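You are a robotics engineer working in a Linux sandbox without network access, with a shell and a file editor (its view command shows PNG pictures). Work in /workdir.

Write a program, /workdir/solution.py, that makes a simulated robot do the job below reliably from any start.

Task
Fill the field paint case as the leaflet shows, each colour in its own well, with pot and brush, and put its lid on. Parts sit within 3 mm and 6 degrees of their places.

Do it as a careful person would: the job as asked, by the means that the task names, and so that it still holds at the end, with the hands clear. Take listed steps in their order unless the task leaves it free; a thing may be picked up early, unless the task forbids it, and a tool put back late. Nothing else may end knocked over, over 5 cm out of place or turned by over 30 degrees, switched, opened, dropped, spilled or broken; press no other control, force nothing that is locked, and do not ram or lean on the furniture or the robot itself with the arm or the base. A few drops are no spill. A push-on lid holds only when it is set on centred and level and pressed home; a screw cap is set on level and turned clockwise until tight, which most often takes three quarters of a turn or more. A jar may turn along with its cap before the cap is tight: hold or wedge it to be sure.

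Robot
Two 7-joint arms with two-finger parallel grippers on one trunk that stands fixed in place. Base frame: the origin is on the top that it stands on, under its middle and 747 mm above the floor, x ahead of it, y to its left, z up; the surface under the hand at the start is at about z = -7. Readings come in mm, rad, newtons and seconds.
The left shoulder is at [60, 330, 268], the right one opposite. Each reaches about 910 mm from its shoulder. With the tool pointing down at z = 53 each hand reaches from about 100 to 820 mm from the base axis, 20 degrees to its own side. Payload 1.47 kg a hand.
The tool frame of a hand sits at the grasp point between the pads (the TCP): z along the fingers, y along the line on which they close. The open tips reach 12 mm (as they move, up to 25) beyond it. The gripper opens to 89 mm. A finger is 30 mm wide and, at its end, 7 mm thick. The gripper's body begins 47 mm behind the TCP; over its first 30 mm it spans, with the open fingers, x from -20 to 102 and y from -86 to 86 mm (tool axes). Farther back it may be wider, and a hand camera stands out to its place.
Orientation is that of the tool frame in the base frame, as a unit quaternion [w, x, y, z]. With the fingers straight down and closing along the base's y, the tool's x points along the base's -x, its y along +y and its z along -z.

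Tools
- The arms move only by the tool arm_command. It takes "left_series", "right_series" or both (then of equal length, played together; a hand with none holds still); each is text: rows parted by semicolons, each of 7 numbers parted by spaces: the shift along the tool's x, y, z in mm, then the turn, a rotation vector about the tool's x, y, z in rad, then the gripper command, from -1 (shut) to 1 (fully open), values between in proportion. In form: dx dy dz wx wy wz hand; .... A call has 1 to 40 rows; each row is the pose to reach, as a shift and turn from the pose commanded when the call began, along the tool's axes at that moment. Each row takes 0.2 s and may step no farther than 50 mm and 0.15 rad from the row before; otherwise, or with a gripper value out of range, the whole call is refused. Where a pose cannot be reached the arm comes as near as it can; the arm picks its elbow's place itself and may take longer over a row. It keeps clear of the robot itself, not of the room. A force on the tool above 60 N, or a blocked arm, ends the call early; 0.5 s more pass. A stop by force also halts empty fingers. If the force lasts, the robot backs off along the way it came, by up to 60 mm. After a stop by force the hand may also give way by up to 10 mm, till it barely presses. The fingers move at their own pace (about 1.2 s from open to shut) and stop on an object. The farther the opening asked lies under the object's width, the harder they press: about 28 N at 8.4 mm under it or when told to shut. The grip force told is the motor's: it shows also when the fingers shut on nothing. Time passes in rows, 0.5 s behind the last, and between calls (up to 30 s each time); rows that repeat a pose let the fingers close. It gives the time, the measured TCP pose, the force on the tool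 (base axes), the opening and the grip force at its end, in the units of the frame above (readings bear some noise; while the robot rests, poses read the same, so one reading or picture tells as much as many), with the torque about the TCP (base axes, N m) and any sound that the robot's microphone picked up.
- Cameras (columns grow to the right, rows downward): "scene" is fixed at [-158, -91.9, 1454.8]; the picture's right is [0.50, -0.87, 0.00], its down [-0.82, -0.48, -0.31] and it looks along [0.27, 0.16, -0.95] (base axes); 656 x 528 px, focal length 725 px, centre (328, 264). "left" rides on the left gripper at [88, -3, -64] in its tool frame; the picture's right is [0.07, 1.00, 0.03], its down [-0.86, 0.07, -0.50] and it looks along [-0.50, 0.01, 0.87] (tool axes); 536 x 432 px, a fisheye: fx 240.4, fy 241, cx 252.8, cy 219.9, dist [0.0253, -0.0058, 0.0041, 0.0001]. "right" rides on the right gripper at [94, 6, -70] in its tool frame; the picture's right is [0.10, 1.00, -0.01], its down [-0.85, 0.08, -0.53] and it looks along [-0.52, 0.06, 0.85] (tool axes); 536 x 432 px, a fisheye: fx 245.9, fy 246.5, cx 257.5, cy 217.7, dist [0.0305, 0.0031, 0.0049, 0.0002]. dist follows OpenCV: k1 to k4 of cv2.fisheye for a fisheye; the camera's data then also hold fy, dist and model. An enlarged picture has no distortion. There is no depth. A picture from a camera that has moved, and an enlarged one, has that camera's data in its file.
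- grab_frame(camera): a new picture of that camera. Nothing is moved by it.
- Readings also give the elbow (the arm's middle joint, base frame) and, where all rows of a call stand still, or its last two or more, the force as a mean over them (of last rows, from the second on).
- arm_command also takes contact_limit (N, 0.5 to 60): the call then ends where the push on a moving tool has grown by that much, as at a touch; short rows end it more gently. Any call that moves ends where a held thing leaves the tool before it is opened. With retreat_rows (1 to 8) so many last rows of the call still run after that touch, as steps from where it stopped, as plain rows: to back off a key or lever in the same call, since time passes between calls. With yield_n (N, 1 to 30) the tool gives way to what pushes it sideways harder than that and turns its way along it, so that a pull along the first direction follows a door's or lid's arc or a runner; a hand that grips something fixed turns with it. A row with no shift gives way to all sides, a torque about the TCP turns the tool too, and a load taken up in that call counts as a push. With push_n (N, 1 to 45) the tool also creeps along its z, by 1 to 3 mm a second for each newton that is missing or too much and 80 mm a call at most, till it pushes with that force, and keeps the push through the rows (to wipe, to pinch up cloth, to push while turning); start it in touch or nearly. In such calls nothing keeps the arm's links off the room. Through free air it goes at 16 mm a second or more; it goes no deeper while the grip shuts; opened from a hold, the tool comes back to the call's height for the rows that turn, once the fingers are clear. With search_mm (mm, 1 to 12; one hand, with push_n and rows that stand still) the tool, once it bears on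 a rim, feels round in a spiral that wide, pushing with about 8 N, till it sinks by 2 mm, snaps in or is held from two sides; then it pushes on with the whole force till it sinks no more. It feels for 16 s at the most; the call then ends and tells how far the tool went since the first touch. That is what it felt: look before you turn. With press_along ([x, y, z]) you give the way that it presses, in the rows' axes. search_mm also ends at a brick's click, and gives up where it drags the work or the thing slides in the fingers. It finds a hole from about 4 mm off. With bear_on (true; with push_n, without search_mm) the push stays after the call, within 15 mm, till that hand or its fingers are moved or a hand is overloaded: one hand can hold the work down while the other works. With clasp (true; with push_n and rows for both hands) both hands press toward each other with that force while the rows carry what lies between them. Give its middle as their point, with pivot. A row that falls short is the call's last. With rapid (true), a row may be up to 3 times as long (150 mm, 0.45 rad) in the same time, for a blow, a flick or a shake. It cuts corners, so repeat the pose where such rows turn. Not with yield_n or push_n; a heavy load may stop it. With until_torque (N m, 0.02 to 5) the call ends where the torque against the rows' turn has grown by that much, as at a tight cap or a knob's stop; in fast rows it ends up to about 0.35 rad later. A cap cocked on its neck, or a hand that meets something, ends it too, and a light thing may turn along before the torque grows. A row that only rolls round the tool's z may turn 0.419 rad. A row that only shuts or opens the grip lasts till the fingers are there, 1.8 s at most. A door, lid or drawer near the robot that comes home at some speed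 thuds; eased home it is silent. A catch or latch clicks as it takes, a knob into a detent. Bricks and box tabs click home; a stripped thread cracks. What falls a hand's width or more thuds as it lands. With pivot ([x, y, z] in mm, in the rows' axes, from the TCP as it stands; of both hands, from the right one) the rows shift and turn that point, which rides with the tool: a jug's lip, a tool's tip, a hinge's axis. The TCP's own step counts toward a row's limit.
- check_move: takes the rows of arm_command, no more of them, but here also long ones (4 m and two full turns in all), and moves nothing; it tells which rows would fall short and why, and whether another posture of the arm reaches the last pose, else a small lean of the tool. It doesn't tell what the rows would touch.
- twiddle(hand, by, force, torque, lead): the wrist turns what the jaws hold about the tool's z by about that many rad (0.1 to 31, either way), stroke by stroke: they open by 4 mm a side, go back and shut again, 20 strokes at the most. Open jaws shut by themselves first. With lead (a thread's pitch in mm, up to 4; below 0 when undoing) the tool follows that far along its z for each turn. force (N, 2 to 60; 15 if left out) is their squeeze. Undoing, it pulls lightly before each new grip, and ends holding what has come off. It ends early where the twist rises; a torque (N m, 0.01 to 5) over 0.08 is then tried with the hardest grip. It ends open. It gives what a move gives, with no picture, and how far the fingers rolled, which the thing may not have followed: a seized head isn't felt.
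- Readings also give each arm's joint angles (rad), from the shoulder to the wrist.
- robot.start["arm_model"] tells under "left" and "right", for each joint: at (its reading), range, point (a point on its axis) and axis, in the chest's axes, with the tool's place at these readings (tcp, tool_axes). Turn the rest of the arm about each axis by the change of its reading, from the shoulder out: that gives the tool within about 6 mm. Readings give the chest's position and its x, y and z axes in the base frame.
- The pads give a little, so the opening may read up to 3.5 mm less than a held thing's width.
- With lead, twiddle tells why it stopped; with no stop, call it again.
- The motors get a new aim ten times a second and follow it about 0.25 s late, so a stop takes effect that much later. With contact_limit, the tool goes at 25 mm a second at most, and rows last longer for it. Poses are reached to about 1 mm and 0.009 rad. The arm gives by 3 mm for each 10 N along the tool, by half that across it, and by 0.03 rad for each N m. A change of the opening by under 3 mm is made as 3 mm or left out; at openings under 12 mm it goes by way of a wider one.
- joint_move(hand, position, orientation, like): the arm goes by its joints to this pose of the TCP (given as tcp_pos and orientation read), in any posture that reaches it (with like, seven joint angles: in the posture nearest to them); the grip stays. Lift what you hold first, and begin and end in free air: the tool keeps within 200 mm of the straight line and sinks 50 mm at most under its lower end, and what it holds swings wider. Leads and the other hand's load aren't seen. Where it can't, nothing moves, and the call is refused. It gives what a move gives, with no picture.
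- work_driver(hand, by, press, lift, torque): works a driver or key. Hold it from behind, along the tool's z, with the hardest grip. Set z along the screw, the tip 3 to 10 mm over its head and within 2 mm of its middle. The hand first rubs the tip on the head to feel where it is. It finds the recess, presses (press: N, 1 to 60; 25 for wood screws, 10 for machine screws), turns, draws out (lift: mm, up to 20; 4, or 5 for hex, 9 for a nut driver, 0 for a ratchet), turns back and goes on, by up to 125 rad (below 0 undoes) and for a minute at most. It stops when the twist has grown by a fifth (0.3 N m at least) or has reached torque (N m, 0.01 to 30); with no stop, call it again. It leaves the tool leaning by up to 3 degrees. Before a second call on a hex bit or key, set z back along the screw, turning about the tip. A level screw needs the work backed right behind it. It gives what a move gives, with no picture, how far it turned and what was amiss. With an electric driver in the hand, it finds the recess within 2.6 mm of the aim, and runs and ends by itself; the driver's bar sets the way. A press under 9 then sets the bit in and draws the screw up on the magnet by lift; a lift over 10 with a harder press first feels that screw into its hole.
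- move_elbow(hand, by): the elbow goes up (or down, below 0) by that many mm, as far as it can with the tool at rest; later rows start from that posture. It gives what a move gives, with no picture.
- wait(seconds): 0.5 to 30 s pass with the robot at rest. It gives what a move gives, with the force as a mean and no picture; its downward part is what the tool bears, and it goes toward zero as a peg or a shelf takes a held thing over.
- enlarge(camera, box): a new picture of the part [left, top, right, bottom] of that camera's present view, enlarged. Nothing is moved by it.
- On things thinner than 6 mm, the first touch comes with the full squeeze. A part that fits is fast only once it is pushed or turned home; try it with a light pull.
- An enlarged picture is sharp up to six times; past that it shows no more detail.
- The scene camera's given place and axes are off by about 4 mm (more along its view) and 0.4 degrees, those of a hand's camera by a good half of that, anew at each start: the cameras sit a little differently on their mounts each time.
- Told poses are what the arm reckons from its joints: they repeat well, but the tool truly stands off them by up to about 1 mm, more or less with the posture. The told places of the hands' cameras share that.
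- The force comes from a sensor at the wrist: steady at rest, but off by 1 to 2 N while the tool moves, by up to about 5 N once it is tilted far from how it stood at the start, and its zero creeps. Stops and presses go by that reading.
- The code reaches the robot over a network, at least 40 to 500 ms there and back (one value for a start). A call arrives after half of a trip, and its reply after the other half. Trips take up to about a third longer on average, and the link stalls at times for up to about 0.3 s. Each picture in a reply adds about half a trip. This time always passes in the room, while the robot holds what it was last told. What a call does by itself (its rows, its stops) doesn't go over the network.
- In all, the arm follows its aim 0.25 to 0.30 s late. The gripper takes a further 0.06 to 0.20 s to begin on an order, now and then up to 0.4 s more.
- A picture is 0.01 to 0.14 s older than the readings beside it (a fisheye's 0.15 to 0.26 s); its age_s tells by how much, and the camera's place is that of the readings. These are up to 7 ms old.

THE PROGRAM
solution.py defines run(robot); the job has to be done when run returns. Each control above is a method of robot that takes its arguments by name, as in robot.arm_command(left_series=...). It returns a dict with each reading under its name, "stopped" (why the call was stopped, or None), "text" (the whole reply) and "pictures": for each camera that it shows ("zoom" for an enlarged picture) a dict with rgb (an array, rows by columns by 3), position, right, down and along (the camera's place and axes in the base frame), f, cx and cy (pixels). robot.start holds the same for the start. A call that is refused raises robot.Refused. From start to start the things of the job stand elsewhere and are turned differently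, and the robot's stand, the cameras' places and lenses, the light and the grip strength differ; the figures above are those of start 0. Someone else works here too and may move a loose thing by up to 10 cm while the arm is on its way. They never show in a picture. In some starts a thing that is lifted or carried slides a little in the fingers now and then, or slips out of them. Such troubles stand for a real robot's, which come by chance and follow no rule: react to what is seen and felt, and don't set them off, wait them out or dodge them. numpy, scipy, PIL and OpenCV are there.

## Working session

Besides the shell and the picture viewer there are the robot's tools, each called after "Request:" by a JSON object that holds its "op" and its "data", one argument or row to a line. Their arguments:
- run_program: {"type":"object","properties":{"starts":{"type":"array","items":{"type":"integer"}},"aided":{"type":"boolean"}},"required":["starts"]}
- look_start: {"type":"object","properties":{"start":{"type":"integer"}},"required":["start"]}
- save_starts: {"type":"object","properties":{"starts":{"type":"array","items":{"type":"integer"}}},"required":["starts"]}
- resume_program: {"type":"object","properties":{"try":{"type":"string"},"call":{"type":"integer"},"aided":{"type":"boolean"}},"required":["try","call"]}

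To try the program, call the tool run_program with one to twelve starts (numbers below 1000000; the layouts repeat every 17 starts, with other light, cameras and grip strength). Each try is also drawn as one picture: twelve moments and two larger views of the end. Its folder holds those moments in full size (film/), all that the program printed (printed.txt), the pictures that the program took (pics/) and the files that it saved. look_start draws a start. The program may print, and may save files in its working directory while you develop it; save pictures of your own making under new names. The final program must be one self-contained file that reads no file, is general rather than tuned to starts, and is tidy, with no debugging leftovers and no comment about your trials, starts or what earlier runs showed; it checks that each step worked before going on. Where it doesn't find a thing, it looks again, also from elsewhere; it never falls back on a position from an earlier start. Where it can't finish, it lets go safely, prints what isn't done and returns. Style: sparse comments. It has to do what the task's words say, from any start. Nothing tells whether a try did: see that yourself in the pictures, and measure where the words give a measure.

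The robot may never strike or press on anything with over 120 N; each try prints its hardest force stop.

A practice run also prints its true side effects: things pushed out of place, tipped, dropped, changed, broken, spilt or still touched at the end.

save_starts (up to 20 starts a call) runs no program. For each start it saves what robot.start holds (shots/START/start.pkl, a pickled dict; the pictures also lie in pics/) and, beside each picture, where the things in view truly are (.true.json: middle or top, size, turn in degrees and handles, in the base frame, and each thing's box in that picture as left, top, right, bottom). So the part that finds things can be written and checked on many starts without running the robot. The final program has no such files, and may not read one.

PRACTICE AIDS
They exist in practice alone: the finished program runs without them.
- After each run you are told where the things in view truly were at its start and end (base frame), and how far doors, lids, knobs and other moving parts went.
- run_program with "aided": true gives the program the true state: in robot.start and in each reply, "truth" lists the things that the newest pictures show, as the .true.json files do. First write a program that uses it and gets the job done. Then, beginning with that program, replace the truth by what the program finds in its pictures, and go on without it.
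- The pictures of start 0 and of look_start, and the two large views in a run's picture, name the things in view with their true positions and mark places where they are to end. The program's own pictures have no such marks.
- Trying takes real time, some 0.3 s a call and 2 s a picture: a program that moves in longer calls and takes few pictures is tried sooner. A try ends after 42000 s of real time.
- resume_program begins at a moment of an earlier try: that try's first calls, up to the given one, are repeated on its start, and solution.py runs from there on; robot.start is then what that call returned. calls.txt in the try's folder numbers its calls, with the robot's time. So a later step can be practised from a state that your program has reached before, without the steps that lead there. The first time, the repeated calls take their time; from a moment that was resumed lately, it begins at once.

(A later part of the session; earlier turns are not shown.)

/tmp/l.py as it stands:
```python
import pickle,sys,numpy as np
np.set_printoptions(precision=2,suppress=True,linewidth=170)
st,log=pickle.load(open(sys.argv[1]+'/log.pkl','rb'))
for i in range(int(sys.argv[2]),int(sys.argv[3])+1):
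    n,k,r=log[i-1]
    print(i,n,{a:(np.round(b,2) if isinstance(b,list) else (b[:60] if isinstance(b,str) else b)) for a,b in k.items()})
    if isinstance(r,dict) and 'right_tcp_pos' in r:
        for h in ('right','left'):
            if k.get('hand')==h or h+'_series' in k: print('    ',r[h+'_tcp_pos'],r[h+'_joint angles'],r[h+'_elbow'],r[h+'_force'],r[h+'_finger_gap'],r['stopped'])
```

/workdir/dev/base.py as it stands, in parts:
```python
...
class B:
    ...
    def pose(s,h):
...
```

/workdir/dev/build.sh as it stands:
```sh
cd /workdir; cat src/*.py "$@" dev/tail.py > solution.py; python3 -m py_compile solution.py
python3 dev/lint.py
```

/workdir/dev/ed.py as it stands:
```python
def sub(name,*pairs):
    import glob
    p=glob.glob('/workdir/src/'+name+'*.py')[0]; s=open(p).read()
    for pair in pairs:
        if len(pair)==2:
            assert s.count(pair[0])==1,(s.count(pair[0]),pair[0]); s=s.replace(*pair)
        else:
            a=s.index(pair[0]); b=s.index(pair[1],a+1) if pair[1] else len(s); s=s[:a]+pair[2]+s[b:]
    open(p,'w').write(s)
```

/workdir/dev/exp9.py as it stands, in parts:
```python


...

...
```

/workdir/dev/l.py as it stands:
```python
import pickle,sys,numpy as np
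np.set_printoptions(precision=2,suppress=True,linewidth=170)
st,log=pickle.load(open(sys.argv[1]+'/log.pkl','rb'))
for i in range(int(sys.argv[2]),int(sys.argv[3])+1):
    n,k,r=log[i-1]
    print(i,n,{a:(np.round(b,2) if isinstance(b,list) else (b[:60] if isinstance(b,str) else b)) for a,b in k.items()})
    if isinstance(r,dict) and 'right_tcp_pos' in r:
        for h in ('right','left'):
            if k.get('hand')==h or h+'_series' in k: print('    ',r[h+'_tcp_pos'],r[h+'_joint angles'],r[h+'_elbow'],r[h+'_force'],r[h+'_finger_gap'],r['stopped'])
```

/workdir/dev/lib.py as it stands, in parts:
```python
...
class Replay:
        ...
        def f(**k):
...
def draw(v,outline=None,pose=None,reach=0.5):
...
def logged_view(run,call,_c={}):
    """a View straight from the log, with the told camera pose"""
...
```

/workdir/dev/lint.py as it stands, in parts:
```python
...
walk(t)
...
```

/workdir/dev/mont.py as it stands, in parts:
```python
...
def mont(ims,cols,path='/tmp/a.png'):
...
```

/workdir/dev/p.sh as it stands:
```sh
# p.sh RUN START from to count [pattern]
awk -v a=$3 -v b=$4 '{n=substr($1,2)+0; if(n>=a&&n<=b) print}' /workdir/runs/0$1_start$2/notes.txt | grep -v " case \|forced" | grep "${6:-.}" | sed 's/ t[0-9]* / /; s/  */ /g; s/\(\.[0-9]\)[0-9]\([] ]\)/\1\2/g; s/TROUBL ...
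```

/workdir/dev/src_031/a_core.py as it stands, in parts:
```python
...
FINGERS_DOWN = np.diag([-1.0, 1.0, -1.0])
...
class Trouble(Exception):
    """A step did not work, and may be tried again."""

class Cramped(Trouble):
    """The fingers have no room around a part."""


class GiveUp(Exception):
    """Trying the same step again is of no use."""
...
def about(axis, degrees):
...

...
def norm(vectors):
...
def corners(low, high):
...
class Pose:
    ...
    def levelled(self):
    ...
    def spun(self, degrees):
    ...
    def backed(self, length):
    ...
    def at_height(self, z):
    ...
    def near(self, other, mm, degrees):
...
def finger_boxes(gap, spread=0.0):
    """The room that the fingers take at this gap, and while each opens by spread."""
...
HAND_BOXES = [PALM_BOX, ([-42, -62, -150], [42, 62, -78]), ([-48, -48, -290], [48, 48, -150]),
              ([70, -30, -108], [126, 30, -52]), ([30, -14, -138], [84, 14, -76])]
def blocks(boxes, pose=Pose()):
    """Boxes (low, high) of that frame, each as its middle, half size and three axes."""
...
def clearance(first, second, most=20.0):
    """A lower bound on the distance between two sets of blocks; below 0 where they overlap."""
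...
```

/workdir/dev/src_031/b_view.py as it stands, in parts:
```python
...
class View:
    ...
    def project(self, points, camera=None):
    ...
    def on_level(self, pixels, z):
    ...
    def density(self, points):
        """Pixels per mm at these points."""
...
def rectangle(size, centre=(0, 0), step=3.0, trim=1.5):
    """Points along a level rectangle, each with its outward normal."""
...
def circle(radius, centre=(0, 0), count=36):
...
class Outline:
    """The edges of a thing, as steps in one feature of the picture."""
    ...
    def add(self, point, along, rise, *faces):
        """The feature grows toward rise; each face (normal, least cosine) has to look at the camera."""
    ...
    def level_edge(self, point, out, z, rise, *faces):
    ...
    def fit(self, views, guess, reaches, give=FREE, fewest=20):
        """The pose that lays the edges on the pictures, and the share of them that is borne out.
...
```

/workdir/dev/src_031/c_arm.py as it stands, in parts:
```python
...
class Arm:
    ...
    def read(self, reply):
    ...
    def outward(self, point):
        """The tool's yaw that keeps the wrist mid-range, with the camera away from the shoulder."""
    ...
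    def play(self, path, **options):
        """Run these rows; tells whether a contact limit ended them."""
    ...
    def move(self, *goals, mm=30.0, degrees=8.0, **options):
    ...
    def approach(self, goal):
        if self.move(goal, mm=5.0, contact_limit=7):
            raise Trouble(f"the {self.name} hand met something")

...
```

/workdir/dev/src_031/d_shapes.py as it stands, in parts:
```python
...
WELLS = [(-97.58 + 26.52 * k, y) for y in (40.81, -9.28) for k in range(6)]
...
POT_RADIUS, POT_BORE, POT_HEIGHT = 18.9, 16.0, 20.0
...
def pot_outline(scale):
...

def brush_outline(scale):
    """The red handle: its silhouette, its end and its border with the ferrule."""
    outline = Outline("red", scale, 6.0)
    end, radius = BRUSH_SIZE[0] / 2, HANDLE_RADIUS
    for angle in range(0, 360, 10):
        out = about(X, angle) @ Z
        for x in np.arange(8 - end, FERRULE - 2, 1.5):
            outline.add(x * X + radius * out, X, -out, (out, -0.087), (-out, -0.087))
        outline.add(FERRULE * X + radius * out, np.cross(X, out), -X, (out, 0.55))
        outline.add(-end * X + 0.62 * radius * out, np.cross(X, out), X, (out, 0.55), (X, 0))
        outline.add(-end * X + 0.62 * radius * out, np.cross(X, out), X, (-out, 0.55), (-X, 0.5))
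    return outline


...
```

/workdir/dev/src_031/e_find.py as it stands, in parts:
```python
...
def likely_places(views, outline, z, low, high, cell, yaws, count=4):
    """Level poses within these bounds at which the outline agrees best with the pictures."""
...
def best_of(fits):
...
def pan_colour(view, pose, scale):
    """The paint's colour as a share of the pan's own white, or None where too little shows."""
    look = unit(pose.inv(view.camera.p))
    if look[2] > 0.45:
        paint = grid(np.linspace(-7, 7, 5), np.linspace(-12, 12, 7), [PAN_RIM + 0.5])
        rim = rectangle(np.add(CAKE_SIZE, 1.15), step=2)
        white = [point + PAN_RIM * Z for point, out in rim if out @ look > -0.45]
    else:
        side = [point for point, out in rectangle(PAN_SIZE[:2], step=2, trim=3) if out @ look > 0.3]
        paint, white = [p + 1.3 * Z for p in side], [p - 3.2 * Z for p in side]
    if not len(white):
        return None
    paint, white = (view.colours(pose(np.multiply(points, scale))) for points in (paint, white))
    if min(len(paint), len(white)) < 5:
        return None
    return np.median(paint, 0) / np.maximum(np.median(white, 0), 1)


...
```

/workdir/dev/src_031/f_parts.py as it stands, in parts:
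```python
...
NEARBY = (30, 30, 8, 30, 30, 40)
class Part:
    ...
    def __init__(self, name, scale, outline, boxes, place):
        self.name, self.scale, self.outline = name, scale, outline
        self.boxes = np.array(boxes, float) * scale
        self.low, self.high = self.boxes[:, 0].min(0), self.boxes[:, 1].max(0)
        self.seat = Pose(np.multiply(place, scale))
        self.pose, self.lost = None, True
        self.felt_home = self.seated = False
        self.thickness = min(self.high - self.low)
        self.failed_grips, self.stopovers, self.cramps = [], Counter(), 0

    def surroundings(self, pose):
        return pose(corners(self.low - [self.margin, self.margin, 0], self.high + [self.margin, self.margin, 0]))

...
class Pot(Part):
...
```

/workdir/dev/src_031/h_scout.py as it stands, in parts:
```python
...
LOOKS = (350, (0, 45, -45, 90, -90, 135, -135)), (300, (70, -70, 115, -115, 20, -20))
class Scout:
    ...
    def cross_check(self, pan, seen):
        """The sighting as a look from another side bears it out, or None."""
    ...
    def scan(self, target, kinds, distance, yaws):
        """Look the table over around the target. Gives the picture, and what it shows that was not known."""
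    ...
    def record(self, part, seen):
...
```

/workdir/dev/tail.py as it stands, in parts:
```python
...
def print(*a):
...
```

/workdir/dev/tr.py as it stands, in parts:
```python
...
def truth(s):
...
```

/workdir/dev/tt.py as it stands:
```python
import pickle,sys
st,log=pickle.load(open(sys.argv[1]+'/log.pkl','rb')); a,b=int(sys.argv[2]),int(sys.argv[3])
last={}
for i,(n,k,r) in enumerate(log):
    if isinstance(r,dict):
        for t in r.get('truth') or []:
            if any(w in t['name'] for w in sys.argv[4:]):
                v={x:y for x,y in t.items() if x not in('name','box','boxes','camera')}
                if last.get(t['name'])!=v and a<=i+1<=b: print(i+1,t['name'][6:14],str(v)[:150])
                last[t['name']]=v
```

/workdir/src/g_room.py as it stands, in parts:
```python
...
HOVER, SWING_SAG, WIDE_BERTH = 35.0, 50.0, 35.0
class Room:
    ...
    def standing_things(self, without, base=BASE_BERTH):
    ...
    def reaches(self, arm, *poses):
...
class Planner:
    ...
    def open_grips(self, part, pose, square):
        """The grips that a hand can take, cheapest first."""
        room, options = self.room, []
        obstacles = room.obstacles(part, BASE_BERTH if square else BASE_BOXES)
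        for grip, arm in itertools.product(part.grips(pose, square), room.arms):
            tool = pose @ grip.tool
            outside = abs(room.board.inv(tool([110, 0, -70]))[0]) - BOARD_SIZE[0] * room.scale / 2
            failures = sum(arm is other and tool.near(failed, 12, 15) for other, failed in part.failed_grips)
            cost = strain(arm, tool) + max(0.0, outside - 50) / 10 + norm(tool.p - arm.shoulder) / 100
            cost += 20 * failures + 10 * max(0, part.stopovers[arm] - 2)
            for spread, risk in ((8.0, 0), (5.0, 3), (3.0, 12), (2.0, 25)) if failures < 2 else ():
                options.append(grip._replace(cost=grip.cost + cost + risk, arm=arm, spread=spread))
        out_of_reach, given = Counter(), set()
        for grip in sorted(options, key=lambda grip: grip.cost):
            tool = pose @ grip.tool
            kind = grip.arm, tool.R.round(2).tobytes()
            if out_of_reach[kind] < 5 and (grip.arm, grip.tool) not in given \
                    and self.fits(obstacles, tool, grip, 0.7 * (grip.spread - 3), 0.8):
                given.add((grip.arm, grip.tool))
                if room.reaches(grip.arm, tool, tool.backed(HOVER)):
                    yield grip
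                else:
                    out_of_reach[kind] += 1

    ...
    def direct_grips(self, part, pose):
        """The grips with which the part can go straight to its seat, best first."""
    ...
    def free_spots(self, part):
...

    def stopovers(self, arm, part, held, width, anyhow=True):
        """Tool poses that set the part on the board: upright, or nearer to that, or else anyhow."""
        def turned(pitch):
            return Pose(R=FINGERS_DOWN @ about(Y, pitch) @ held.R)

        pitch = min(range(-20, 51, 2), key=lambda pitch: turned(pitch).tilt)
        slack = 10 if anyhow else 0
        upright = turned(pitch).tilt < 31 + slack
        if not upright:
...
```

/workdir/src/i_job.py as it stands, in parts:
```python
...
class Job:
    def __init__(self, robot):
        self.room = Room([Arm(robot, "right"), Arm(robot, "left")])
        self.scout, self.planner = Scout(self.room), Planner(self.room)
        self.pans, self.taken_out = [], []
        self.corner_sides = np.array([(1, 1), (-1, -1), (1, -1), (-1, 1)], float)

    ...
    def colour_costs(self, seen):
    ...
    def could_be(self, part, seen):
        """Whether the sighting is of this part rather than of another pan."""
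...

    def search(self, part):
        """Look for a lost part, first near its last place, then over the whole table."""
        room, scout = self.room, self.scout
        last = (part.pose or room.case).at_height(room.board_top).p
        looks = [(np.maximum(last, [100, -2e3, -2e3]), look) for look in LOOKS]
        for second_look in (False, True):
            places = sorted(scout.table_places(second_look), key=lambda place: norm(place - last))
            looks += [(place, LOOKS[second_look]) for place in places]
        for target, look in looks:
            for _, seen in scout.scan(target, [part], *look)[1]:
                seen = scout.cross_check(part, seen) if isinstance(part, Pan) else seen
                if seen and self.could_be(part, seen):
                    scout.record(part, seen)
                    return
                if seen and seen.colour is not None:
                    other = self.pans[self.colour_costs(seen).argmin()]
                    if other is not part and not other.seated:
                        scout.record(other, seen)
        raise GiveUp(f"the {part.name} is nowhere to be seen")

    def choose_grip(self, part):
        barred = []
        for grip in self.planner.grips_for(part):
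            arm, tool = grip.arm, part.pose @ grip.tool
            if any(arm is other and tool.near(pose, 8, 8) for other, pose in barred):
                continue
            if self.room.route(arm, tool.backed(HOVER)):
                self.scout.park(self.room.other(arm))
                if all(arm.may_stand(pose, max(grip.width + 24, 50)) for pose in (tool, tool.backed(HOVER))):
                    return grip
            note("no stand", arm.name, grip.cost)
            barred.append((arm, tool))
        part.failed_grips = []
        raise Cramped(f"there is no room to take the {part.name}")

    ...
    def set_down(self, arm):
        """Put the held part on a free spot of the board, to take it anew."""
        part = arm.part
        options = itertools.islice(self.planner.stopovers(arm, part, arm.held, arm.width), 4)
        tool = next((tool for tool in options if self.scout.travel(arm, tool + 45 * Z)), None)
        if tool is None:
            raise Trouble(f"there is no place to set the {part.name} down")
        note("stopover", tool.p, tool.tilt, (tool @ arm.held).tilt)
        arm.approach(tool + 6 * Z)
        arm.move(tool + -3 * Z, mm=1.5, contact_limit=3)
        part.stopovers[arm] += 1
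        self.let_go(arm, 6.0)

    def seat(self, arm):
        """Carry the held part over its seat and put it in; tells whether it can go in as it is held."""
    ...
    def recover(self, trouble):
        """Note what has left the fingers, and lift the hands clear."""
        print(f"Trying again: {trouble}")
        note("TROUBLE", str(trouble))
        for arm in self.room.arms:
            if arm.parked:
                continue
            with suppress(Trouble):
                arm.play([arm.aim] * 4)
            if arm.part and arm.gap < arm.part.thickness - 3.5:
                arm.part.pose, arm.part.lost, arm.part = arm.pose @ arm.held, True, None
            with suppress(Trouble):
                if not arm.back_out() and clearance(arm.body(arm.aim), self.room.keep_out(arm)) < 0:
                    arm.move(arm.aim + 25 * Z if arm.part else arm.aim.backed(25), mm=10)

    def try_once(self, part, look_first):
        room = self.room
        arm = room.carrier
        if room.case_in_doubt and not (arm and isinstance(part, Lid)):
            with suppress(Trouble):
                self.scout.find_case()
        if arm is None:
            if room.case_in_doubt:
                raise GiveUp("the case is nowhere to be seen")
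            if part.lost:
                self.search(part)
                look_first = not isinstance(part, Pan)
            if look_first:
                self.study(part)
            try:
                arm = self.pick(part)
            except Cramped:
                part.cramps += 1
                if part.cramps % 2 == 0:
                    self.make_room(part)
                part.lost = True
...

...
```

View /tmp/a.png

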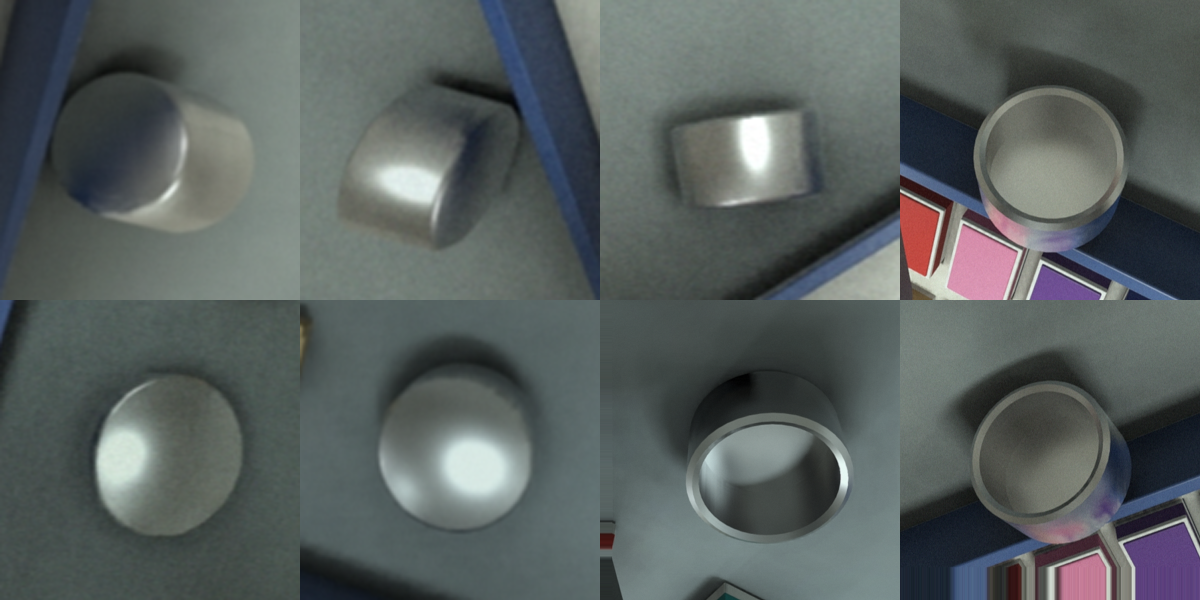

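```bash
cd /workdir && cat > /tmp/e.py <<'EOF'
exec(open('/workdir/dev/ed.py').read())
sub('a', ('''class Cramped(Trouble):''', '''class Bump(Trouble):
    """A hand has met something where nothing was known."""


class Cramped(Trouble):'''))
sub('c', ('raise Trouble(f"the {self.name} hand met something")', 'raise Bump(f"the {self.name} hand met something")'))
sub('e', ("if out @ look > 0.3]", "if out @ look > 0.55]"))
sub('d', ('''def brush_outline(scale):''', '''def toppled_pot_outline(scale):
    outline = pot_outline(scale)
    for point, out in circle(POT_RADIUS, count=72):
        outline.level_edge(point, out, POT_HEIGHT / 2 - 0.3, out + Z, (-Z, -0.4), (out, 0))
        outline.level_edge(point, out, 0.5 - POT_HEIGHT / 2, out - Z, (out, 0))
        outline.level_edge(point, out, 0.5 - POT_HEIGHT / 2, out - Z, (-Z, 0.1), (-out, 0))
        for z in np.linspace(-8, 8, 12):
            outline.add(point + z * Z, Z, out, (out, -0.044), (-out, -0.044))
    return outline


def pot_side_outline(scale):
    outline = Outline("bright", scale, 2.5, signed=False)
    for point, out in rectangle((POT_HEIGHT, 2 * POT_RADIUS), step=1.5):
        outline.level_edge(point, out, 0, out)
    return outline


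def brush_outline(scale):'''))
sub('g', ('''    def stopovers(self''', None, '''    def landings(self, arm, part, held, width, slant):
        """Tool poses that set the part on the board at this slant; best those from which it can go to its seat."""
        room, hand = self.room, finger_boxes(width, 6.0) + HAND_BOXES
        things = room.standing_things(part)
        second_best = []
        for spot, yaw in itertools.product(self.free_spots(part), (0, 45, -45, 90, -90, 135, -135)):
            lying = Pose(spot, about(Z, arm.outward(spot) + yaw)) @ slant
            lying += (spot[2] - lying(corners(part.low, part.high))[:, 2].min()) * Z
            tool = lying @ held.inv
            if norm((spot - arm.shoulder)[:2]) > 250 and clearance(blocks(hand, tool), things) > 6 \\
                    and not part.failures(arm, tool) and room.reaches(arm, tool, tool + 45 * Z, tool.backed(HOVER)):
                if slant.tilt > 45 or any(self.direct_grips(part, lying.levelled().at_height(spot[2] - part.low[2]))):
                    yield tool
                elif len(second_best) < 12:
                    second_best.append(tool)
                else:
                    break
        yield from reversed(second_best)

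    def stopovers(self, arm, part, held, width, anyhow=True):
        """Tool poses that leave the part upright, or on its side if it was upside down, or else anyhow."""
        slants = {pitch: Pose(R=FINGERS_DOWN @ about(Y, pitch) @ held.R) for pitch in range(-20, 61, 2)}
        slack = 8 if anyhow else 0
        upright = sorted((slant for pitch, slant in slants.items() if pitch <= 50 and slant.tilt < 32 + slack),
                         key=lambda slant: slant.tilt)
        sideways = sorted((slant for slant in slants.values() if part.pose.tilt > 120 and abs(slant.tilt - 90) < 12 + slack),
                          key=lambda slant: abs(slant.tilt - 90))
        flattest = [max(slants.values(), key=lambda slant: abs(slant.R[2]).max()), slants[0]] * anyhow
        for slant in upright[:5:2] + sideways[:5:2] + flattest:
            yield from itertools.islice(self.landings(arm, part, held, width, slant), 4)
'''),
 ("failures = sum(arm is other and tool.near(failed, 12, 15) for other, failed in part.failed_grips)", "failures = part.failures(arm, tool)"))
sub('f', ('''    def surroundings(self, pose):''', '''    def failures(self, arm, tool):
        """How often taking the part or setting it down has failed with the tool about there."""
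        return sum(arm is other and tool.near(pose, 12, 15) for other, pose in self.failed_poses)

    def surroundings(self, pose):'''), ("self.failed_grips,", "self.failed_poses,"))
import re
p='/workdir/src/i_job.py'; s=open(p).read().replace('failed_grips','failed_poses'); open(p,'w').write(s)
sub('i', ('''        options = itertools.islice(self.planner.stopovers(arm, part, arm.held, arm.width), 4)
''','''        options = self.planner.stopovers(arm, part, arm.held, arm.width)
'''), ('''        arm.approach(tool + 6 * Z)
        arm.move(tool + -3 * Z, mm=1.5, contact_limit=3)
''', '''        part.failed_poses.append((arm, tool))
        arm.approach(tool + 6 * Z)
        arm.move(tool + -3 * Z, mm=1.5, contact_limit=3)
        part.failed_poses.pop()
'''))
EOF
python3 /tmp/e.py
cat > /tmp/t.py <<'EOF'
exec(open('/workdir/dev/lib.py').read())
import time
P=pickle.load(open('/tmp/pots.pkl','rb')); P=[p for p in P if p[3]<360 and p[2]>70]
P=P[:10]+P[20:90:7]+P[-4:]
ims=[]
for run,c,tilt,d,cen in P:
    v=logged_view(run,c); s=v.truth['steel water pot']['size'][0]/38.4; pot=Pot(s); O=toppled_pot_outline(s); S=pot_side_outline(s); cen=np.array(cen); floor=v.truth['steel water pot']['foot_top_z'][0]
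    mid=v.on_level(v.centre,floor); rad=150 if d>260 else 30; t0=time.time()
    G=[]
    for pl in likely_places([v],S,floor+POT_RADIUS*s,mid-rad,mid+rad,2.0,range(0,180,10),6):
        G+=[pl.spun(a)@Pose(R=about(Y,90)) for a in (0,180)]
    for pl in likely_places([v],pot.outline,floor+10*s,mid-rad,mid+rad,1.0,[0],3):
        G+=[pl@Pose(R=about(Y,180))]
    F=sorted([O.fit([v],g,(6,3,1.5,0.7),NEARBY) for g in G],key=lambda f:-f[1])
    good=[f for f in F if norm(f[0].p-cen)<15]; bad=[f for f in F if norm(f[0].p-cen)>=15]
    ideal=best_of(O.fit([v],Pose(cen).spun(a)@Pose(R=about(Y,tilt)),(6,3,1.5,0.7),NEARBY) for a in range(0,360,20))
    print(run[5:],c,d,'ideal %.2f t%d y%d'%(ideal[1],ideal[0].tilt,ideal[0].yaw),'| found',['%.2f t%d y%d'%(f[1],f[0].tilt,f[0].yaw) for f in good[:2]],'| bad',['%.2f t%d'%(f[1],f[0].tilt) for f in bad[:2]])
    im=draw(v,O,ideal[0],0.7); r=int(40*v.density(cen)); ims.append(cv2.resize(cv2.getRectSubPix(im,(2*r,2*r),tuple(v.project(cen))),(240,240)))
mont(ims,6)
EOF
python3 /tmp/t.py
```

```text
028_start8 3668 158 ideal 0.75 t86 y-36 | found [] | bad ['0.55 t165', '0.45 t102']
028_start8 3677 157 ideal 0.74 t86 y-36 | found [] | bad ['0.47 t76', '0.46 t89']
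028_start8 3702 151 ideal 0.58 t94 y-223 | found [] | bad ['0.47 t77', '0.41 t76']
028_start8 3711 150 ideal 0.57 t89 y-34 | found [] | bad ['0.63 t112', '0.48 t72']
028_start8 3794 163 ideal 0.61 t89 y-218 | found [] | bad ['0.51 t95', '0.41 t83']
028_start8 3803 163 ideal 0.52 t88 y-218 | found [] | bad ['0.62 t162', '0.49 t169']
028_start8 3810 314 ideal 0.50 t90 y-38 | found [] | bad ['0.81 t167', '0.71 t87']
028_start8 3814 267 ideal 0.60 t94 y-216 | found [] | bad ['0.67 t177', '0.58 t105']
028_start8 3826 319 ideal 0.54 t91 y-217 | found [] | bad ['0.59 t105', '0.54 t79']
028_start8 3873 294 ideal 0.44 t90 y-40 | found ['0.33 t78 y-223', '0.31 t92 y-43'] | bad ['0.57 t169', '0.56 t87']
028_start8 4104 308 ideal 0.63 t90 y-217 | found [] | bad ['0.61 t79', '0.57 t100']
028_start8 4260 290 ideal 0.60 t90 y-36 | found [] | bad ['0.57 t100', '0.54 t79']
028_start8 4416 319 ideal 0.54 t87 y-36 | found [] | bad ['0.55 t100', '0.50 t92']
028_start8 4633 307 ideal 0.73 t89 y-217 | found [] | bad ['0.62 t101', '0.59 t165']
028_start8 4789 266 ideal 0.51 t85 y-35 | found [] | bad ['0.64 t159', '0.57 t102']
028_start8 5006 293 ideal 0.57 t89 y-36 | found [] | bad ['0.53 t167', '0.52 t86']
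028_start8 5159 319 ideal 0.53 t91 y-216 | found [] | bad ['0.59 t100', '0.58 t79']
028_start8 5335 307 ideal 0.62 t90 y-37 | found [] | bad ['0.61 t101', '0.54 t173']
028_start8 5491 290 ideal 0.61 t95 y-214 | found [] | bad ['0.58 t78', '0.56 t101']
028_start8 5644 320 ideal 0.54 t92 y-216 | found [] | bad ['0.54 t97', '0.51 t82']
030_start15 377 274 ideal 0.53 t168 y-2 | found ['0.62 t168 y-1'] | bad ['0.56 t160', '0.55 t87']
030_start15 434 302 ideal 0.66 t176 y0 | found [] | bad ['0.62 t178', '0.62 t99']
030_start15 441 298 ideal 0.81 t175 y13 | found ['0.83 t172 y12', '0.40 t90 y-144'] | bad ['0.70 t90', '0.69 t89']
030_start15 471 348 ideal 0.00 t180 y0 | found [] | bad ['0.69 t100', '0.67 t77']
```

View /tmp/a.png

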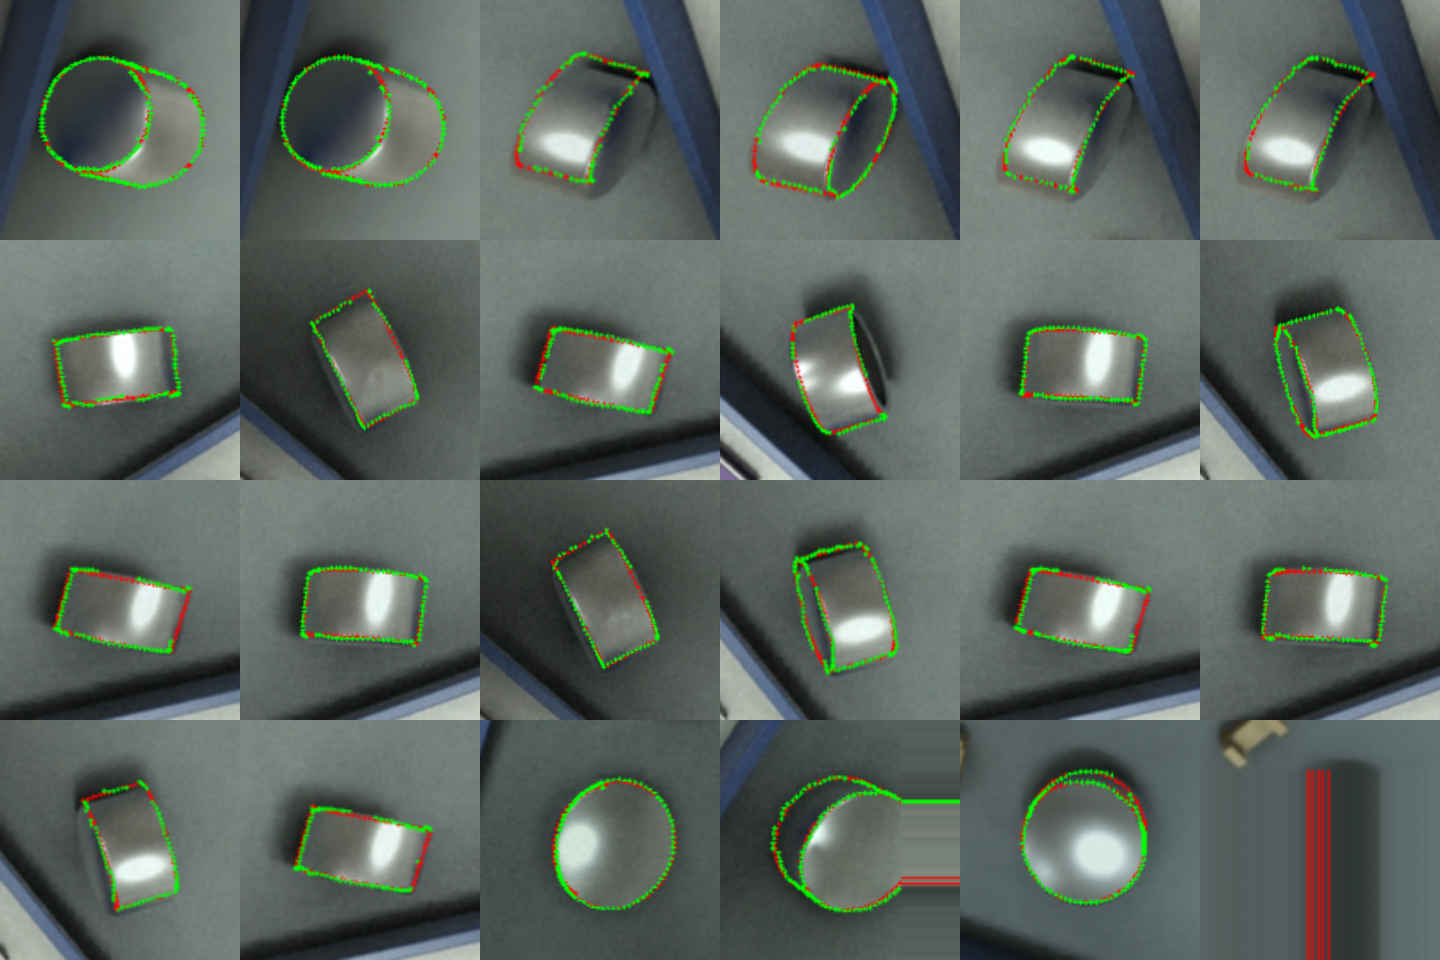

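```bash
cd /workdir && cat > /tmp/e.py <<'EOF'
exec(open('/workdir/dev/ed.py').read())
sub('i', ('''        for target, look in looks:
''', '''    def choose_grip''', '''        for target, look in looks:
            if part in self.look_about(target, [part], look):
                return
        raise GiveUp(f"the {part.name} is nowhere to be seen")

'''), ('''    def search(self, part):''', '''    def look_about(self, target, kinds, look=LOOKS[0]):
        """Gives the parts of these kinds that turn up around the target, at places where none was known."""
        for part, seen in self.scout.scan(np.maximum(target, [100, -2e3, -2e3]), kinds, *look)[1]:
            seen = self.scout.cross_check(part, seen) if isinstance(part, Pan) else seen
            if seen and isinstance(part, Pan) and not (part.lost and self.could_be(part, seen)):
                part = None if seen.colour is None else self.pans[self.colour_costs(seen).argmin()]
            if seen and part and not part.seated:
                self.scout.record(part, seen)
                yield part

    def search(self, part):'''),
("looks = [(np.maximum(last, [100, -2e3, -2e3]), look) for look in LOOKS]", "looks = [(last, look) for look in LOOKS]"),
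("self.pans, self.taken_out = [], []", "self.pans, self.taken_out, self.bumps = [], [], []"),
('''            with suppress(Trouble):
                arm.play([arm.aim] * 4)
''', '''            if isinstance(trouble, Bump):
                self.bumps.append(arm.pose.at_height(self.room.board_top).p)
            with suppress(Trouble):
                arm.play([arm.aim] * 4)
'''),
('''                raise GiveUp("the case is nowhere to be seen")
''', '''                raise GiveUp("the case is nowhere to be seen")
            while self.bumps:
                list(self.look_about(self.bumps.pop(), room.parts[len(WELLS) - 1:]))
'''))
EOF
python3 /tmp/e.py; sh dev/build.sh dev/exp9.py
```

```text
unused toppled_pot_outline
unused pot_side_outline
```

Request:
{"op": "run_program", "data": {
  "starts": [3,7,1,12],
  "aided": true
}}

```text
start 3: the program ran to its end; ended at 844 s after 669 calls; force stops 0; side effects: none; picture: runs/034_start3/film.png
truly, at the start (base frame, mm): large yellow paint pan middle [233.0, -176.0, 10.0], turned -52.0 degrees; large orange paint pan middle [299.0, 305.0, 10.0], turned 5.0 degrees; large red paint pan middle [109.0, 70.0, 0.0], turned 79.0 degrees; large pink paint pan middle [206.0, 263.0, 10.0], turned -130.0 degrees; large purple paint pan middle [115.0, -179.0, 0.0], turned 153.0 degrees; large blue paint pan middle [250.0, 332.0, 10.0], turned 104.0 degrees; large teal paint pan middle [225.0, 183.0, 10.0], turned -78.0 degrees; large green paint pan middle [230.0, -300.0, 0.0], turned 165.0 degrees; large beige paint pan middle [299.0, -181.0, 10.0], turned 10.0 degrees; large brown paint pan middle [169.0, 366.0, 0.0], turned 101.0 degrees; large grey paint pan middle [159.0, 30.0, 0.0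], turned 7.0 degrees; large black paint pan middle [376.0, -329.0, 10.0], turned 121.0 degrees; steel water pot middle [354.0, 240.0, 14.0], turned 51.0 degrees; red travel brush middle [402.0, 131.0, 16.0], turned -80.0 degrees; paint case lid middle [476.0, -249.0, 19.0], turned -80.0 degrees; teal t-shirt middle [283.0, 577.0, 24.0], its own corners (two of the hem, then the upper outer ends) [[202.0, 584.0, -5.0], [277.0, 547.0, -2.0], [286.0, 491.0, -5.0], [213.0, 655.0, -5.0]], the middle of its top edge [384.0, 570.0, 3.0], 18% lying open
truly, at the end (base frame, mm): large yellow paint pan middle [233.0, -176.0, 10.0], turned -52.0 degrees; large orange paint pan middle [316.0, 81.0, 15.0], turned -79.0 degrees; large red paint pan middle [109.0, 70.0, 0.0], turned 79.0 degrees; large pink paint pan middle [326.0, 28.0, 15.0], turned -79.0 degrees; large purple paint pan middle [115.0, -179.0, 0.0], turned 153.0 degrees; large blue paint pan middle [250.0, 332.0, 10.0], turned 104.0 degrees; large teal paint pan middle [261.0, 98.0, 15.0], turned -80.0 degrees; large green paint pan middle [230.0, -300.0, 0.0], turned 165.0 degrees; large beige paint pan middle [271.0, 45.0, 15.0], turned -80.0 degrees; large brown paint pan middle [169.0, 366.0, 0.0], turned 101.0 degrees; large grey paint pan middle [159.0, 30.0, 0.0], turned 7.0 degrees; large black paint pan middle [376.0, -329.0, 10.0], turned 121.0 degrees; steel water pot middle [354.0, 240.0, 14.0], turned 51.0 degrees; red travel brush middle [402.0, 131.0, 16.0], turned -80.0 degrees; paint case lid middle [476.0, -249.0, 19.0], turned -80.0 degrees; teal t-shirt middle [283.0, 577.0, 24.0], its own corners (two of the hem, then the upper outer ends) [[202.0, 584.0, -5.0], [277.0, 547.0, -2.0], [286.0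, 491.0, -5.0], [213.0, 655.0, -5.0]], the middle of its top edge [384.0, 570.0, 3.0], 18% lying open
Not done. Not in place: pan 1, pan 3, pan 5, pan 6, pan 8, pan 10, pan 11, pan 12, brush, pot, lid
real 915 s, cpu 51 s, 277 MB

start 7: the program ran to its end; ended at 752 s after 676 calls; force stops 0; side effects: none; picture: runs/034_start7/film.png
truly, at the start (base frame, mm): large yellow paint pan middle [250.0, -118.0, 14.0], turned -150.0 degrees; large orange paint pan middle [351.0, 185.0, 14.0], turned -164.0 degrees; large red paint pan middle [186.0, 141.0, 3.0], turned 89.0 degrees; large pink paint pan middle [34.0, -211.0, 3.0], turned 149.0 degrees; large purple paint pan middle [168.0, -264.0, 14.0], turned -35.0 degrees; large blue paint pan middle [333.0, 239.0, 14.0], turned 141.0 degrees; large teal paint pan middle [315.0, 348.0, 14.0], turned 84.0 degrees; large green paint pan middle [34.0, -105.0, 3.0], turned -78.0 degrees; large beige paint pan middle [89.0, -92.0, 3.0], turned -151.0 degrees; large brown paint pan middle [224.0, -277.0, 14.0], turned -140.0 degrees; large grey paint pan middle [425.0, 338.0, 14.0], turned -114.0 degrees; large black paint pan middle [278.0, 248.0, 14.0], turned -95.0 degrees; steel water pot middle [492.0, 179.0, 18.0], turned 5.0 degrees; red travel brush middle [438.0, 106.0, 19.0], turned -101.0 degrees; paint case lid middle [360.0, -276.0, 22.0], turned -109.0 degrees; field paint case middle [290.0, 30.0, 21.0], turned -101.0 degrees
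truly, at the end (base frame, mm): large yellow paint pan middle [350.0, 115.0, 18.0], turned 79.0 degrees; large orange paint pan middle [345.0, 90.0, 18.0], turned 79.0 degrees; large red paint pan middle [186.0, 141.0, 3.0], turned 89.0 degrees; large pink paint pan middle [34.0, -211.0, 3.0], turned 149.0 degrees; large purple paint pan middle [330.0, 13.0, 18.0], turned 79.0 degrees; large blue paint pan middle [325.0, -13.0, 18.0], turned 80.0 degrees; large teal paint pan middle [315.0, 348.0, 14.0], turned 84.0 degrees; large green paint pan middle [34.0, -105.0, 3.0], turned -78.0 degrees; large beige paint pan middle [89.0, -92.0, 3.0], turned -151.0 degrees; large brown paint pan middle [225.0, -277.0, 14.0], turned -140.0 degrees; large grey paint pan middle [425.0, 338.0, 14.0], turned -114.0 degrees; large black paint pan middle [278.0, 248.0, 14.0], turned -95.0 degrees; steel water pot middle [492.0, 179.0, 18.0], turned 5.0 degrees; red travel brush middle [438.0, 106.0, 19.0], turned -101.0 degrees; paint case lid middle [360.0, -276.0, 22.0], turned -109.0 degrees; folded teal t-shirt middle [242.0, 729.0, 29.0], turned -100.0 degrees
Not done. Not in place: pan 3, pan 4, pan 7, pan 8, pan 9, pan 10, pan 11, pan 12, brush, pot, lid
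real 883 s, cpu 53 s, 274 MB

start 1: the program ran to its end; ended at 806 s after 726 calls; force stops 0; side effects: none; picture: runs/034_start1/film.png
truly, at the start (base frame, mm): large yellow paint pan middle [305.0, 667.0, 7.0], turned 85.0 degrees; large orange paint pan middle [97.0, 122.0, 2.0], turned -118.0 degrees; large red paint pan middle [198.0, -51.0, 13.0], turned -71.0 degrees; large pink paint pan middle [286.0, 15.0, 13.0], turned 97.0 degrees; large purple paint pan middle [250.0, 134.0, 13.0], turned 126.0 degrees; large blue paint pan middle [362.0, 630.0, 13.0], turned 10.0 degrees; large teal paint pan middle [137.0, 482.0, 2.0], turned 35.0 degrees; large green paint pan middle [266.0, 522.0, 13.0], turned 5.0 degrees; large beige paint pan middle [331.0, 493.0, 13.0], turned 39.0 degrees; large brown paint pan middle [249.0, 683.0, 7.0], turned 72.0 degrees; large grey paint pan middle [141.0, 28.0, 2.0], turned -73.0 degrees; large black paint pan middle [249.0, -85.0, 13.0], turned 15.0 degrees; steel water pot middle [459.0, 550.0, 17.0], turned 59.0 degrees; red travel brush middle [441.0, 396.0, 14.0], turned 102.0 degrees; paint case lid middle [404.0, 31.0, 22.0], turned 92.0 degrees; paint case leaflet middle [622.0, 248.0, 129.0], turned -94.0 degrees
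truly, at the end (base frame, mm): large yellow paint pan middle [305.0, 667.0, 7.0], turned 86.0 degrees; large orange paint pan middle [97.0, 122.0, 2.0], turned -118.0 degrees; large red paint pan middle [333.0, 349.0, 17.0], turned -93.0 degrees; large pink paint pan middle [331.0, 322.0, 17.0], turned -94.0 degrees; large purple paint pan middle [329.0, 295.0, 17.0], turned 87.0 degrees; large blue paint pan middle [327.0, 268.0, 17.0], turned 86.0 degrees; large teal paint pan middle [137.0, 482.0, 2.0], turned 35.0 degrees; large green paint pan middle [266.0, 522.0, 13.0], turned 5.0 degrees; large beige paint pan middle [331.0, 493.0, 13.0], turned 39.0 degrees; large brown paint pan middle [249.0, 683.0, 7.0], turned 72.0 degrees; large grey paint pan middle [135.0, 27.0, 2.0], turned -75.0 degrees; large black paint pan middle [249.0, -85.0, 13.0], turned 15.0 degrees; steel water pot middle [459.0, 550.0, 17.0], turned 59.0 degrees; red travel brush middle [441.0, 392.0, 13.0], turned 102.0 degrees; paint case lid middle [404.0, 31.0, 22.0], turned 92.0 degrees; teal t-shirt middle [422.0, 863.0, 26.0], its own corners (two of the hem, then the upper outer ends) [[346.0, 889.0, -2.0], [409.0, 835.0, 1.0], [404.0, 779.0, -3.0], [374.0, 956.0, -3.0]], the middle of its top edge [518.0, 831.0, 5.0], 18% lying open
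Not done. Not in place: pan 1, pan 2, pan 7, pan 8, pan 9, pan 10, pan 11, pan 12, brush, pot, lid
real 952 s, cpu 50 s, 288 MB

start 12: the program ran to its end; ended at 889 s after 756 calls; force stops 0; side effects: none; picture: runs/034_start12/film.png
truly, at the start (base frame, mm): large yellow paint pan middle [304.0, -396.0, 7.0], turned -125.0 degrees; large orange paint pan middle [187.0, -324.0, -4.0], turned -153.0 degrees; large red paint pan middle [319.0, 166.0, 7.0], turned -106.0 degrees; large pink paint pan middle [166.0, 269.0, 7.0], turned 140.0 degrees; large purple paint pan middle [257.0, -340.0, 7.0], turned 121.0 degrees; large blue paint pan middle [104.0, 58.0, -4.0], turned -11.0 degrees; large teal paint pan middle [273.0, -280.0, 7.0], turned 44.0 degrees; large green paint pan middle [173.0, 198.0, 7.0], turned 1.0 degrees; large beige paint pan middle [168.0, -146.0, -4.0], turned -175.0 degrees; large brown paint pan middle [275.0, -225.0, 7.0], turned 88.0 degrees; large grey paint pan middle [255.0, 137.0, 7.0], turned 66.0 degrees; large black paint pan middle [294.0, 255.0, 7.0], turned 47.0 degrees; steel water pot middle [389.0, 177.0, 11.0], turned 98.0 degrees; red travel brush middle [388.0, 75.0, 12.0], turned -80.0 degrees; paint case lid middle [439.0, -308.0, 15.0], turned 110.0 degrees; paint work board middle [347.0, -69.0, 1.0], turned -80.0 degrees
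truly, at the end (base frame, mm): large yellow paint pan middle [303.0, 52.0, 11.0], turned -81.0 degrees; large orange paint pan middle [187.0, -324.0, -4.0], turned -153.0 degrees; large red paint pan middle [312.0, 1.0, 11.0], turned 99.0 degrees; large pink paint pan middle [166.0, 269.0, 7.0], turned 140.0 degrees; large purple paint pan middle [257.0, -340.0, 7.0], turned 121.0 degrees; large blue paint pan middle [104.0, 58.0, -4.0], turned -11.0 degrees; large teal paint pan middle [254.0, 44.0, 11.0], turned -80.0 degrees; large green paint pan middle [259.0, 18.0, 11.0], turned 100.0 degrees; large beige paint pan middle [168.0, -146.0, -4.0], turned -175.0 degrees; large brown paint pan middle [275.0, -225.0, 7.0], turned 88.0 degrees; large grey paint pan middle [255.0, 137.0, 7.0], turned 66.0 degrees; large black paint pan middle [294.0, 255.0, 7.0], turned 47.0 degrees; steel water pot middle [389.0, 177.0, 11.0], turned 98.0 degrees; red travel brush middle [388.0, 75.0, 12.0], turned -80.0 degrees; paint case lid middle [439.0, -308.0, 15.0], turned 110.0 degrees; teal t-shirt middle [270.0, 527.0, 21.0], its own corners (two of the hem, then the upper outer ends) [[190.0, 534.0, -8.0], [265.0, 497.0, -5.0], [273.0, 441.0, -8.0], [201.0, 605.0, -8.0]], the middle of its top edge [372.0, 520.0, 0.0], 18% lying open
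Not done. Not in place: pan 2, pan 4, pan 5, pan 6, pan 9, pan 10, pan 11, pan 12, brush, pot, lid
real 1001 s, cpu 49 s, 273 MB
```

```bash
cd /workdir; for s in 3 7 1 12; do sh dev/p.sh 34 $s 0 9999 70 "TOPP\|stopover\|T \|TROUB\|SEATED" | sed 's/stopover \[.*\]/s/; s/SEATED\(.*\) \[.*/OK\1/; s/^#[0-9]* s/s/' | tr '\n' ';'; echo; done; python3 dev/tt.py runs/034_start1 0 900 grey | cut -c1-120
```

```text
s 120.0 100.00;#194 TOPPLED pan 2 79.69;#214 T the pan 2 lies otherwise than it seemed;#256 OK pan 2;s 120.0 100.00;#285 TOPPLED pan 4 79.99;s 170.0 90.00;#315 TOPPLED pan 4 89.96;s 130.0 30.22;#386 OK pan 4;s 120.0 100.00;#409 TOPPLED pan 7 79.91;s 130.0 30.27;#490 OK pan 7;s 120.0 100.00;#518 TOPPLED pan 9 80.09;s 130.0 30.00;#547 TOPPLED pan 9 150.27;s 120.0 100.75;s 130.0 30.20;#665 OK pan 9;;
s 120.0 100.00;#197 TOPPLED pan 1 79.98;s 130.0 30.00;#230 TOPPLED pan 1 149.88;s 120.0 100.78;s 130.0 29.99;#331 OK pan 1;#344 T the pan 2 is not where it was;#391 OK pan 2;s 120.0 90.00;#416 T the right hand met something;s 120.0 95.57;s 130.0 30.01;#511 OK pan 5;s 120.0 100.00;#537 TOPPLED pan 6 79.92;s 130.0 30.00;#566 TOPPLED pan 6 150.12;s 120.0 101.00;s 130.0 30.01;#672 OK pan 6;;
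s 120.0 100.00;#191 TOPPLED pan 3 79.89;s 130.0 30.00;#226 TOPPLED pan 3 150.00;s 120.0 101.86;s 130.0 30.04;#331 OK pan 3;s 120.0 100.00;#357 TOPPLED pan 4 80.20;s 130.0 30.00;#390 T the left hand fell short;s 120.0 101.67;#454 T stopped in row 14 (right hand): the held thing left the tool; the commanded pose is now the measured one;s 120.0 101.76;s 130.0 30.29;#573 OK pan 4;#585 T the right hand cannot get at the pan 5;#630 OK pan 5;s 120.0 100.00;#655 TOPPLED pan 6 80.21;#680 T stopped in row 2 (left hand): the held thing left the tool; the commanded pose is now the measured one;#722 OK pan 6;;
s 120.0 100.00;#190 TOPPLED pan 1 80.16;s 130.0 30.00;#221 TOPPLED pan 1 149.98;s 120.0 101.82;s 130.0 30.20;#332 OK pan 1;s 120.0 90.00;#357 TOPPLED pan 3 89.74;s 130.0 30.00;#387 TOPPLED pan 3 150.02;s 120.0 99.29;s 130.0 30.34;#489 OK pan 3;s 120.0 100.00;#515 TOPPLED pan 7 80.03;s 130.0 30.33;#590 OK pan 7;s 120.0 100.00;#613 TOPPLED pan 8 80.02;s 130.0 30.00;#646 TOPPLED pan 8 149.97;s 120.0 101.62;s 130.0 31.08;#752 OK pan 8;;
1 grey pai {'centre': [141.0, 28.0, 2.0], 'size': [21.0, 33.0, 12.0], 'yaw': -73.0, 'tilt': 0, 'foot_top_z': [-4.0, 8.0]
454 grey pai {'centre': [135.0, 27.0, 2.0], 'size': [21.0, 33.0, 12.0], 'yaw': -75.0, 'tilt': 0, 'foot_top_z': [-4.0, 8.
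```

```bash
cd /workdir && sh dev/p.sh 34 7 395 440 20; python3 dev/l.py runs/034_start7 414 418 | cut -c1-250; sh dev/p.sh 34 1 380 392 8;  python3 dev/l.py runs/034_start1 388 391 | cut -c1-250; sh dev/p.sh 34 1 574 586 8; grep -h "CHECK" runs/034_start1/notes.txt | grep "#585" ; grep -h "#543" runs/031_start41/notes.txt
```

```text
#399 grip pan 5 right 19.6 31.7 5.0 [ -5.4 0. -25.4 46.6 -0. 173.9]
#405 exam pan 5 [ 168.1 -263.5 13.7] 0.8 1.5 [ 0.3 -0.8 1.5 0.2 1.5 -0.1]
#409 gap 31.5 [2.7 0.3 1.6]
#415 stopover [413.7 -78.2 23.6] 120.0 90.00
#416 T the right hand met something
#420 held pan 5 0.4 [ 6.7 -0. -1. -0.4 5.6 0.6] 31.50
#423 stopover [425.0 -28.3 31.0] 120.0 95.57
#435 exam pan 12 [425.3 -2.1 19.0] 0.5 93.6 [-0. -0. 0.5 -0. -2.3 0.1]
#436 exam pan 12 [437.9 89.3 24.5] 0.4 79.4 [11.7 -0.9 0.4 -6.4 -0.7 -1.1]
#437 exam lid [417.2 -45.2 37.2] 0.4 18.2 [ 0.3 -0.2 0.5 -0.2 0.1 0. ]
#438 exam lid [294.7 24.5 35.5] 0.3 3.6 [ 3.4 -0.2 0.2 -0.8 6.6 1.5]

414 check_move {'right_series': '-8.66025 0.00000 5.00000 0.00000 0.00000 0.00000 -1.00000'}
415 arm_command {'right_series': '-4.33013 0.00000 2.50000 0.00000 0.00000 0.00000 -1.00000;-8', 'contact_limit': 7}
     [413.1, -78.3, 68.4] [0.443, 0.218, -0.19, 2.559, 1.73, 0.986, -2.714] [167.2, -290.0, 543.0] [3.8, 1.6, 0.6] 31.5 None
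416 arm_command {'right_series': '-4.22187 0.00000 2.43750 0.00000 0.00000 0.00000 -1.00000;-8', 'contact_limit': 7}
     [413.7, -79.1, 33.0] [0.428, 0.347, -0.182, 2.52, 1.789, 1.025, -2.813] [199.1, -276.9, 525.8] [3.2, 1.7, 3.0] 31.5 stopped in row 8 (right hand): the force on the tool changed by as much as was asked; the commanded pose now lies on the row's li
417 arm_command {'right_series': '0.00000 0.00000 0.00000 0.00000 0.00000 0.00000 -1.00000;0.0'}
     [413.7, -79.1, 33.0] [0.428, 0.347, -0.182, 2.52, 1.789, 1.025, -2.813] [199.1, -276.9, 525.8] [3.4, 1.9, 3.3] 31.5 None
418 arm_command {'right_series': '7.21688 0.00000 -4.16667 0.00000 0.00000 0.00000 -1.00000;14'}
     [413.5, -78.4, 57.1] [0.435, 0.258, -0.183, 2.546, 1.751, 0.997, -2.749] [177.1, -286.1, 537.9] [3.6, 1.5, 0.8] 31.5 None
#386 stopover [250.7 35.5 29.2] 130.0 30.00
#390 T the left hand fell short

388 arm_command {'left_series': '-1.14907 0.00000 0.96418 0.00000 0.00000 0.00000 -1.00000;-2', 'contact_limit': 3}
     [250.3, 36.1, 34.1] [0.862, 0.653, 0.131, 3.023, 0.033, -1.4, -0.084] [198.0, 158.8, 468.9] [-0.5, 0.8, 0.6] 32.8 stopped in row 3 (left hand): the force on the tool changed by as much as was asked; the commanded pose now lies on the row's line,
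389 arm_command {'left_series': '0.00000 0.00000 0.00000 0.00000 0.00000 0.00000 0.00698'}
     [250.3, 36.0, 34.0] [0.862, 0.654, 0.131, 3.023, 0.033, -1.4, -0.084] [198.0, 158.8, 468.9] [-0.4, 0.5, 0.0] 44.8 None
390 arm_command {'left_series': '-0.00000 0.00000 -5.00000 0.00000 0.00000 0.00000 0.00698;-0'}
     [245.9, 42.8, 41.2] [0.86, 0.623, 0.134, 3.058, 0.033, -1.407, -0.08] [194.2, 164.0, 475.9] [-0.5, 0.6, -0.2] 44.8 None
391 arm_command {'left_series': '0.00000 0.00000 0.00000 0.00000 0.00000 0.00000 0.00698;0.00'}
     [246.0, 42.8, 41.0] [0.86, 0.625, 0.134, 3.058, 0.033, -1.407, -0.08] [194.0, 163.9, 475.0] [-0.5, 0.4, -0.1] 44.8 None
#575 grip pan 5 right 10.6 32.7 8.0 [ 4.3 0. -23.6 0. -20. 0. ]
#584 exam pan 5 [250.1 133.7 13.1] 0.8 0.4 [-1.3 -0.6 0.4 0.1 -3.3 -0.1]
#585 CHECK right hand would fall short: row 1 (row 1: the arm would meet the other arm; short by 11.0 mm and 0.035 rad; anoth
#585 T the right hand cannot get at the pan 5

#585 t652 CHECK right hand would fall short: row 1 (row 1: the arm would meet the other arm; short by 11.0 mm and 0.035 rad; another posture of the arm reaches the last pose)
#543 t561 CHECK left hand would fall short: row 2 (row 2: the arm would meet the robot's body; short by 19.0 mm and 0.0 rad; no clear posture reaches the last pose from here; it does with the tool turned by [-0.209, 
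#543 t561 TROUBLE the left hand cannot get at the pan 5
```

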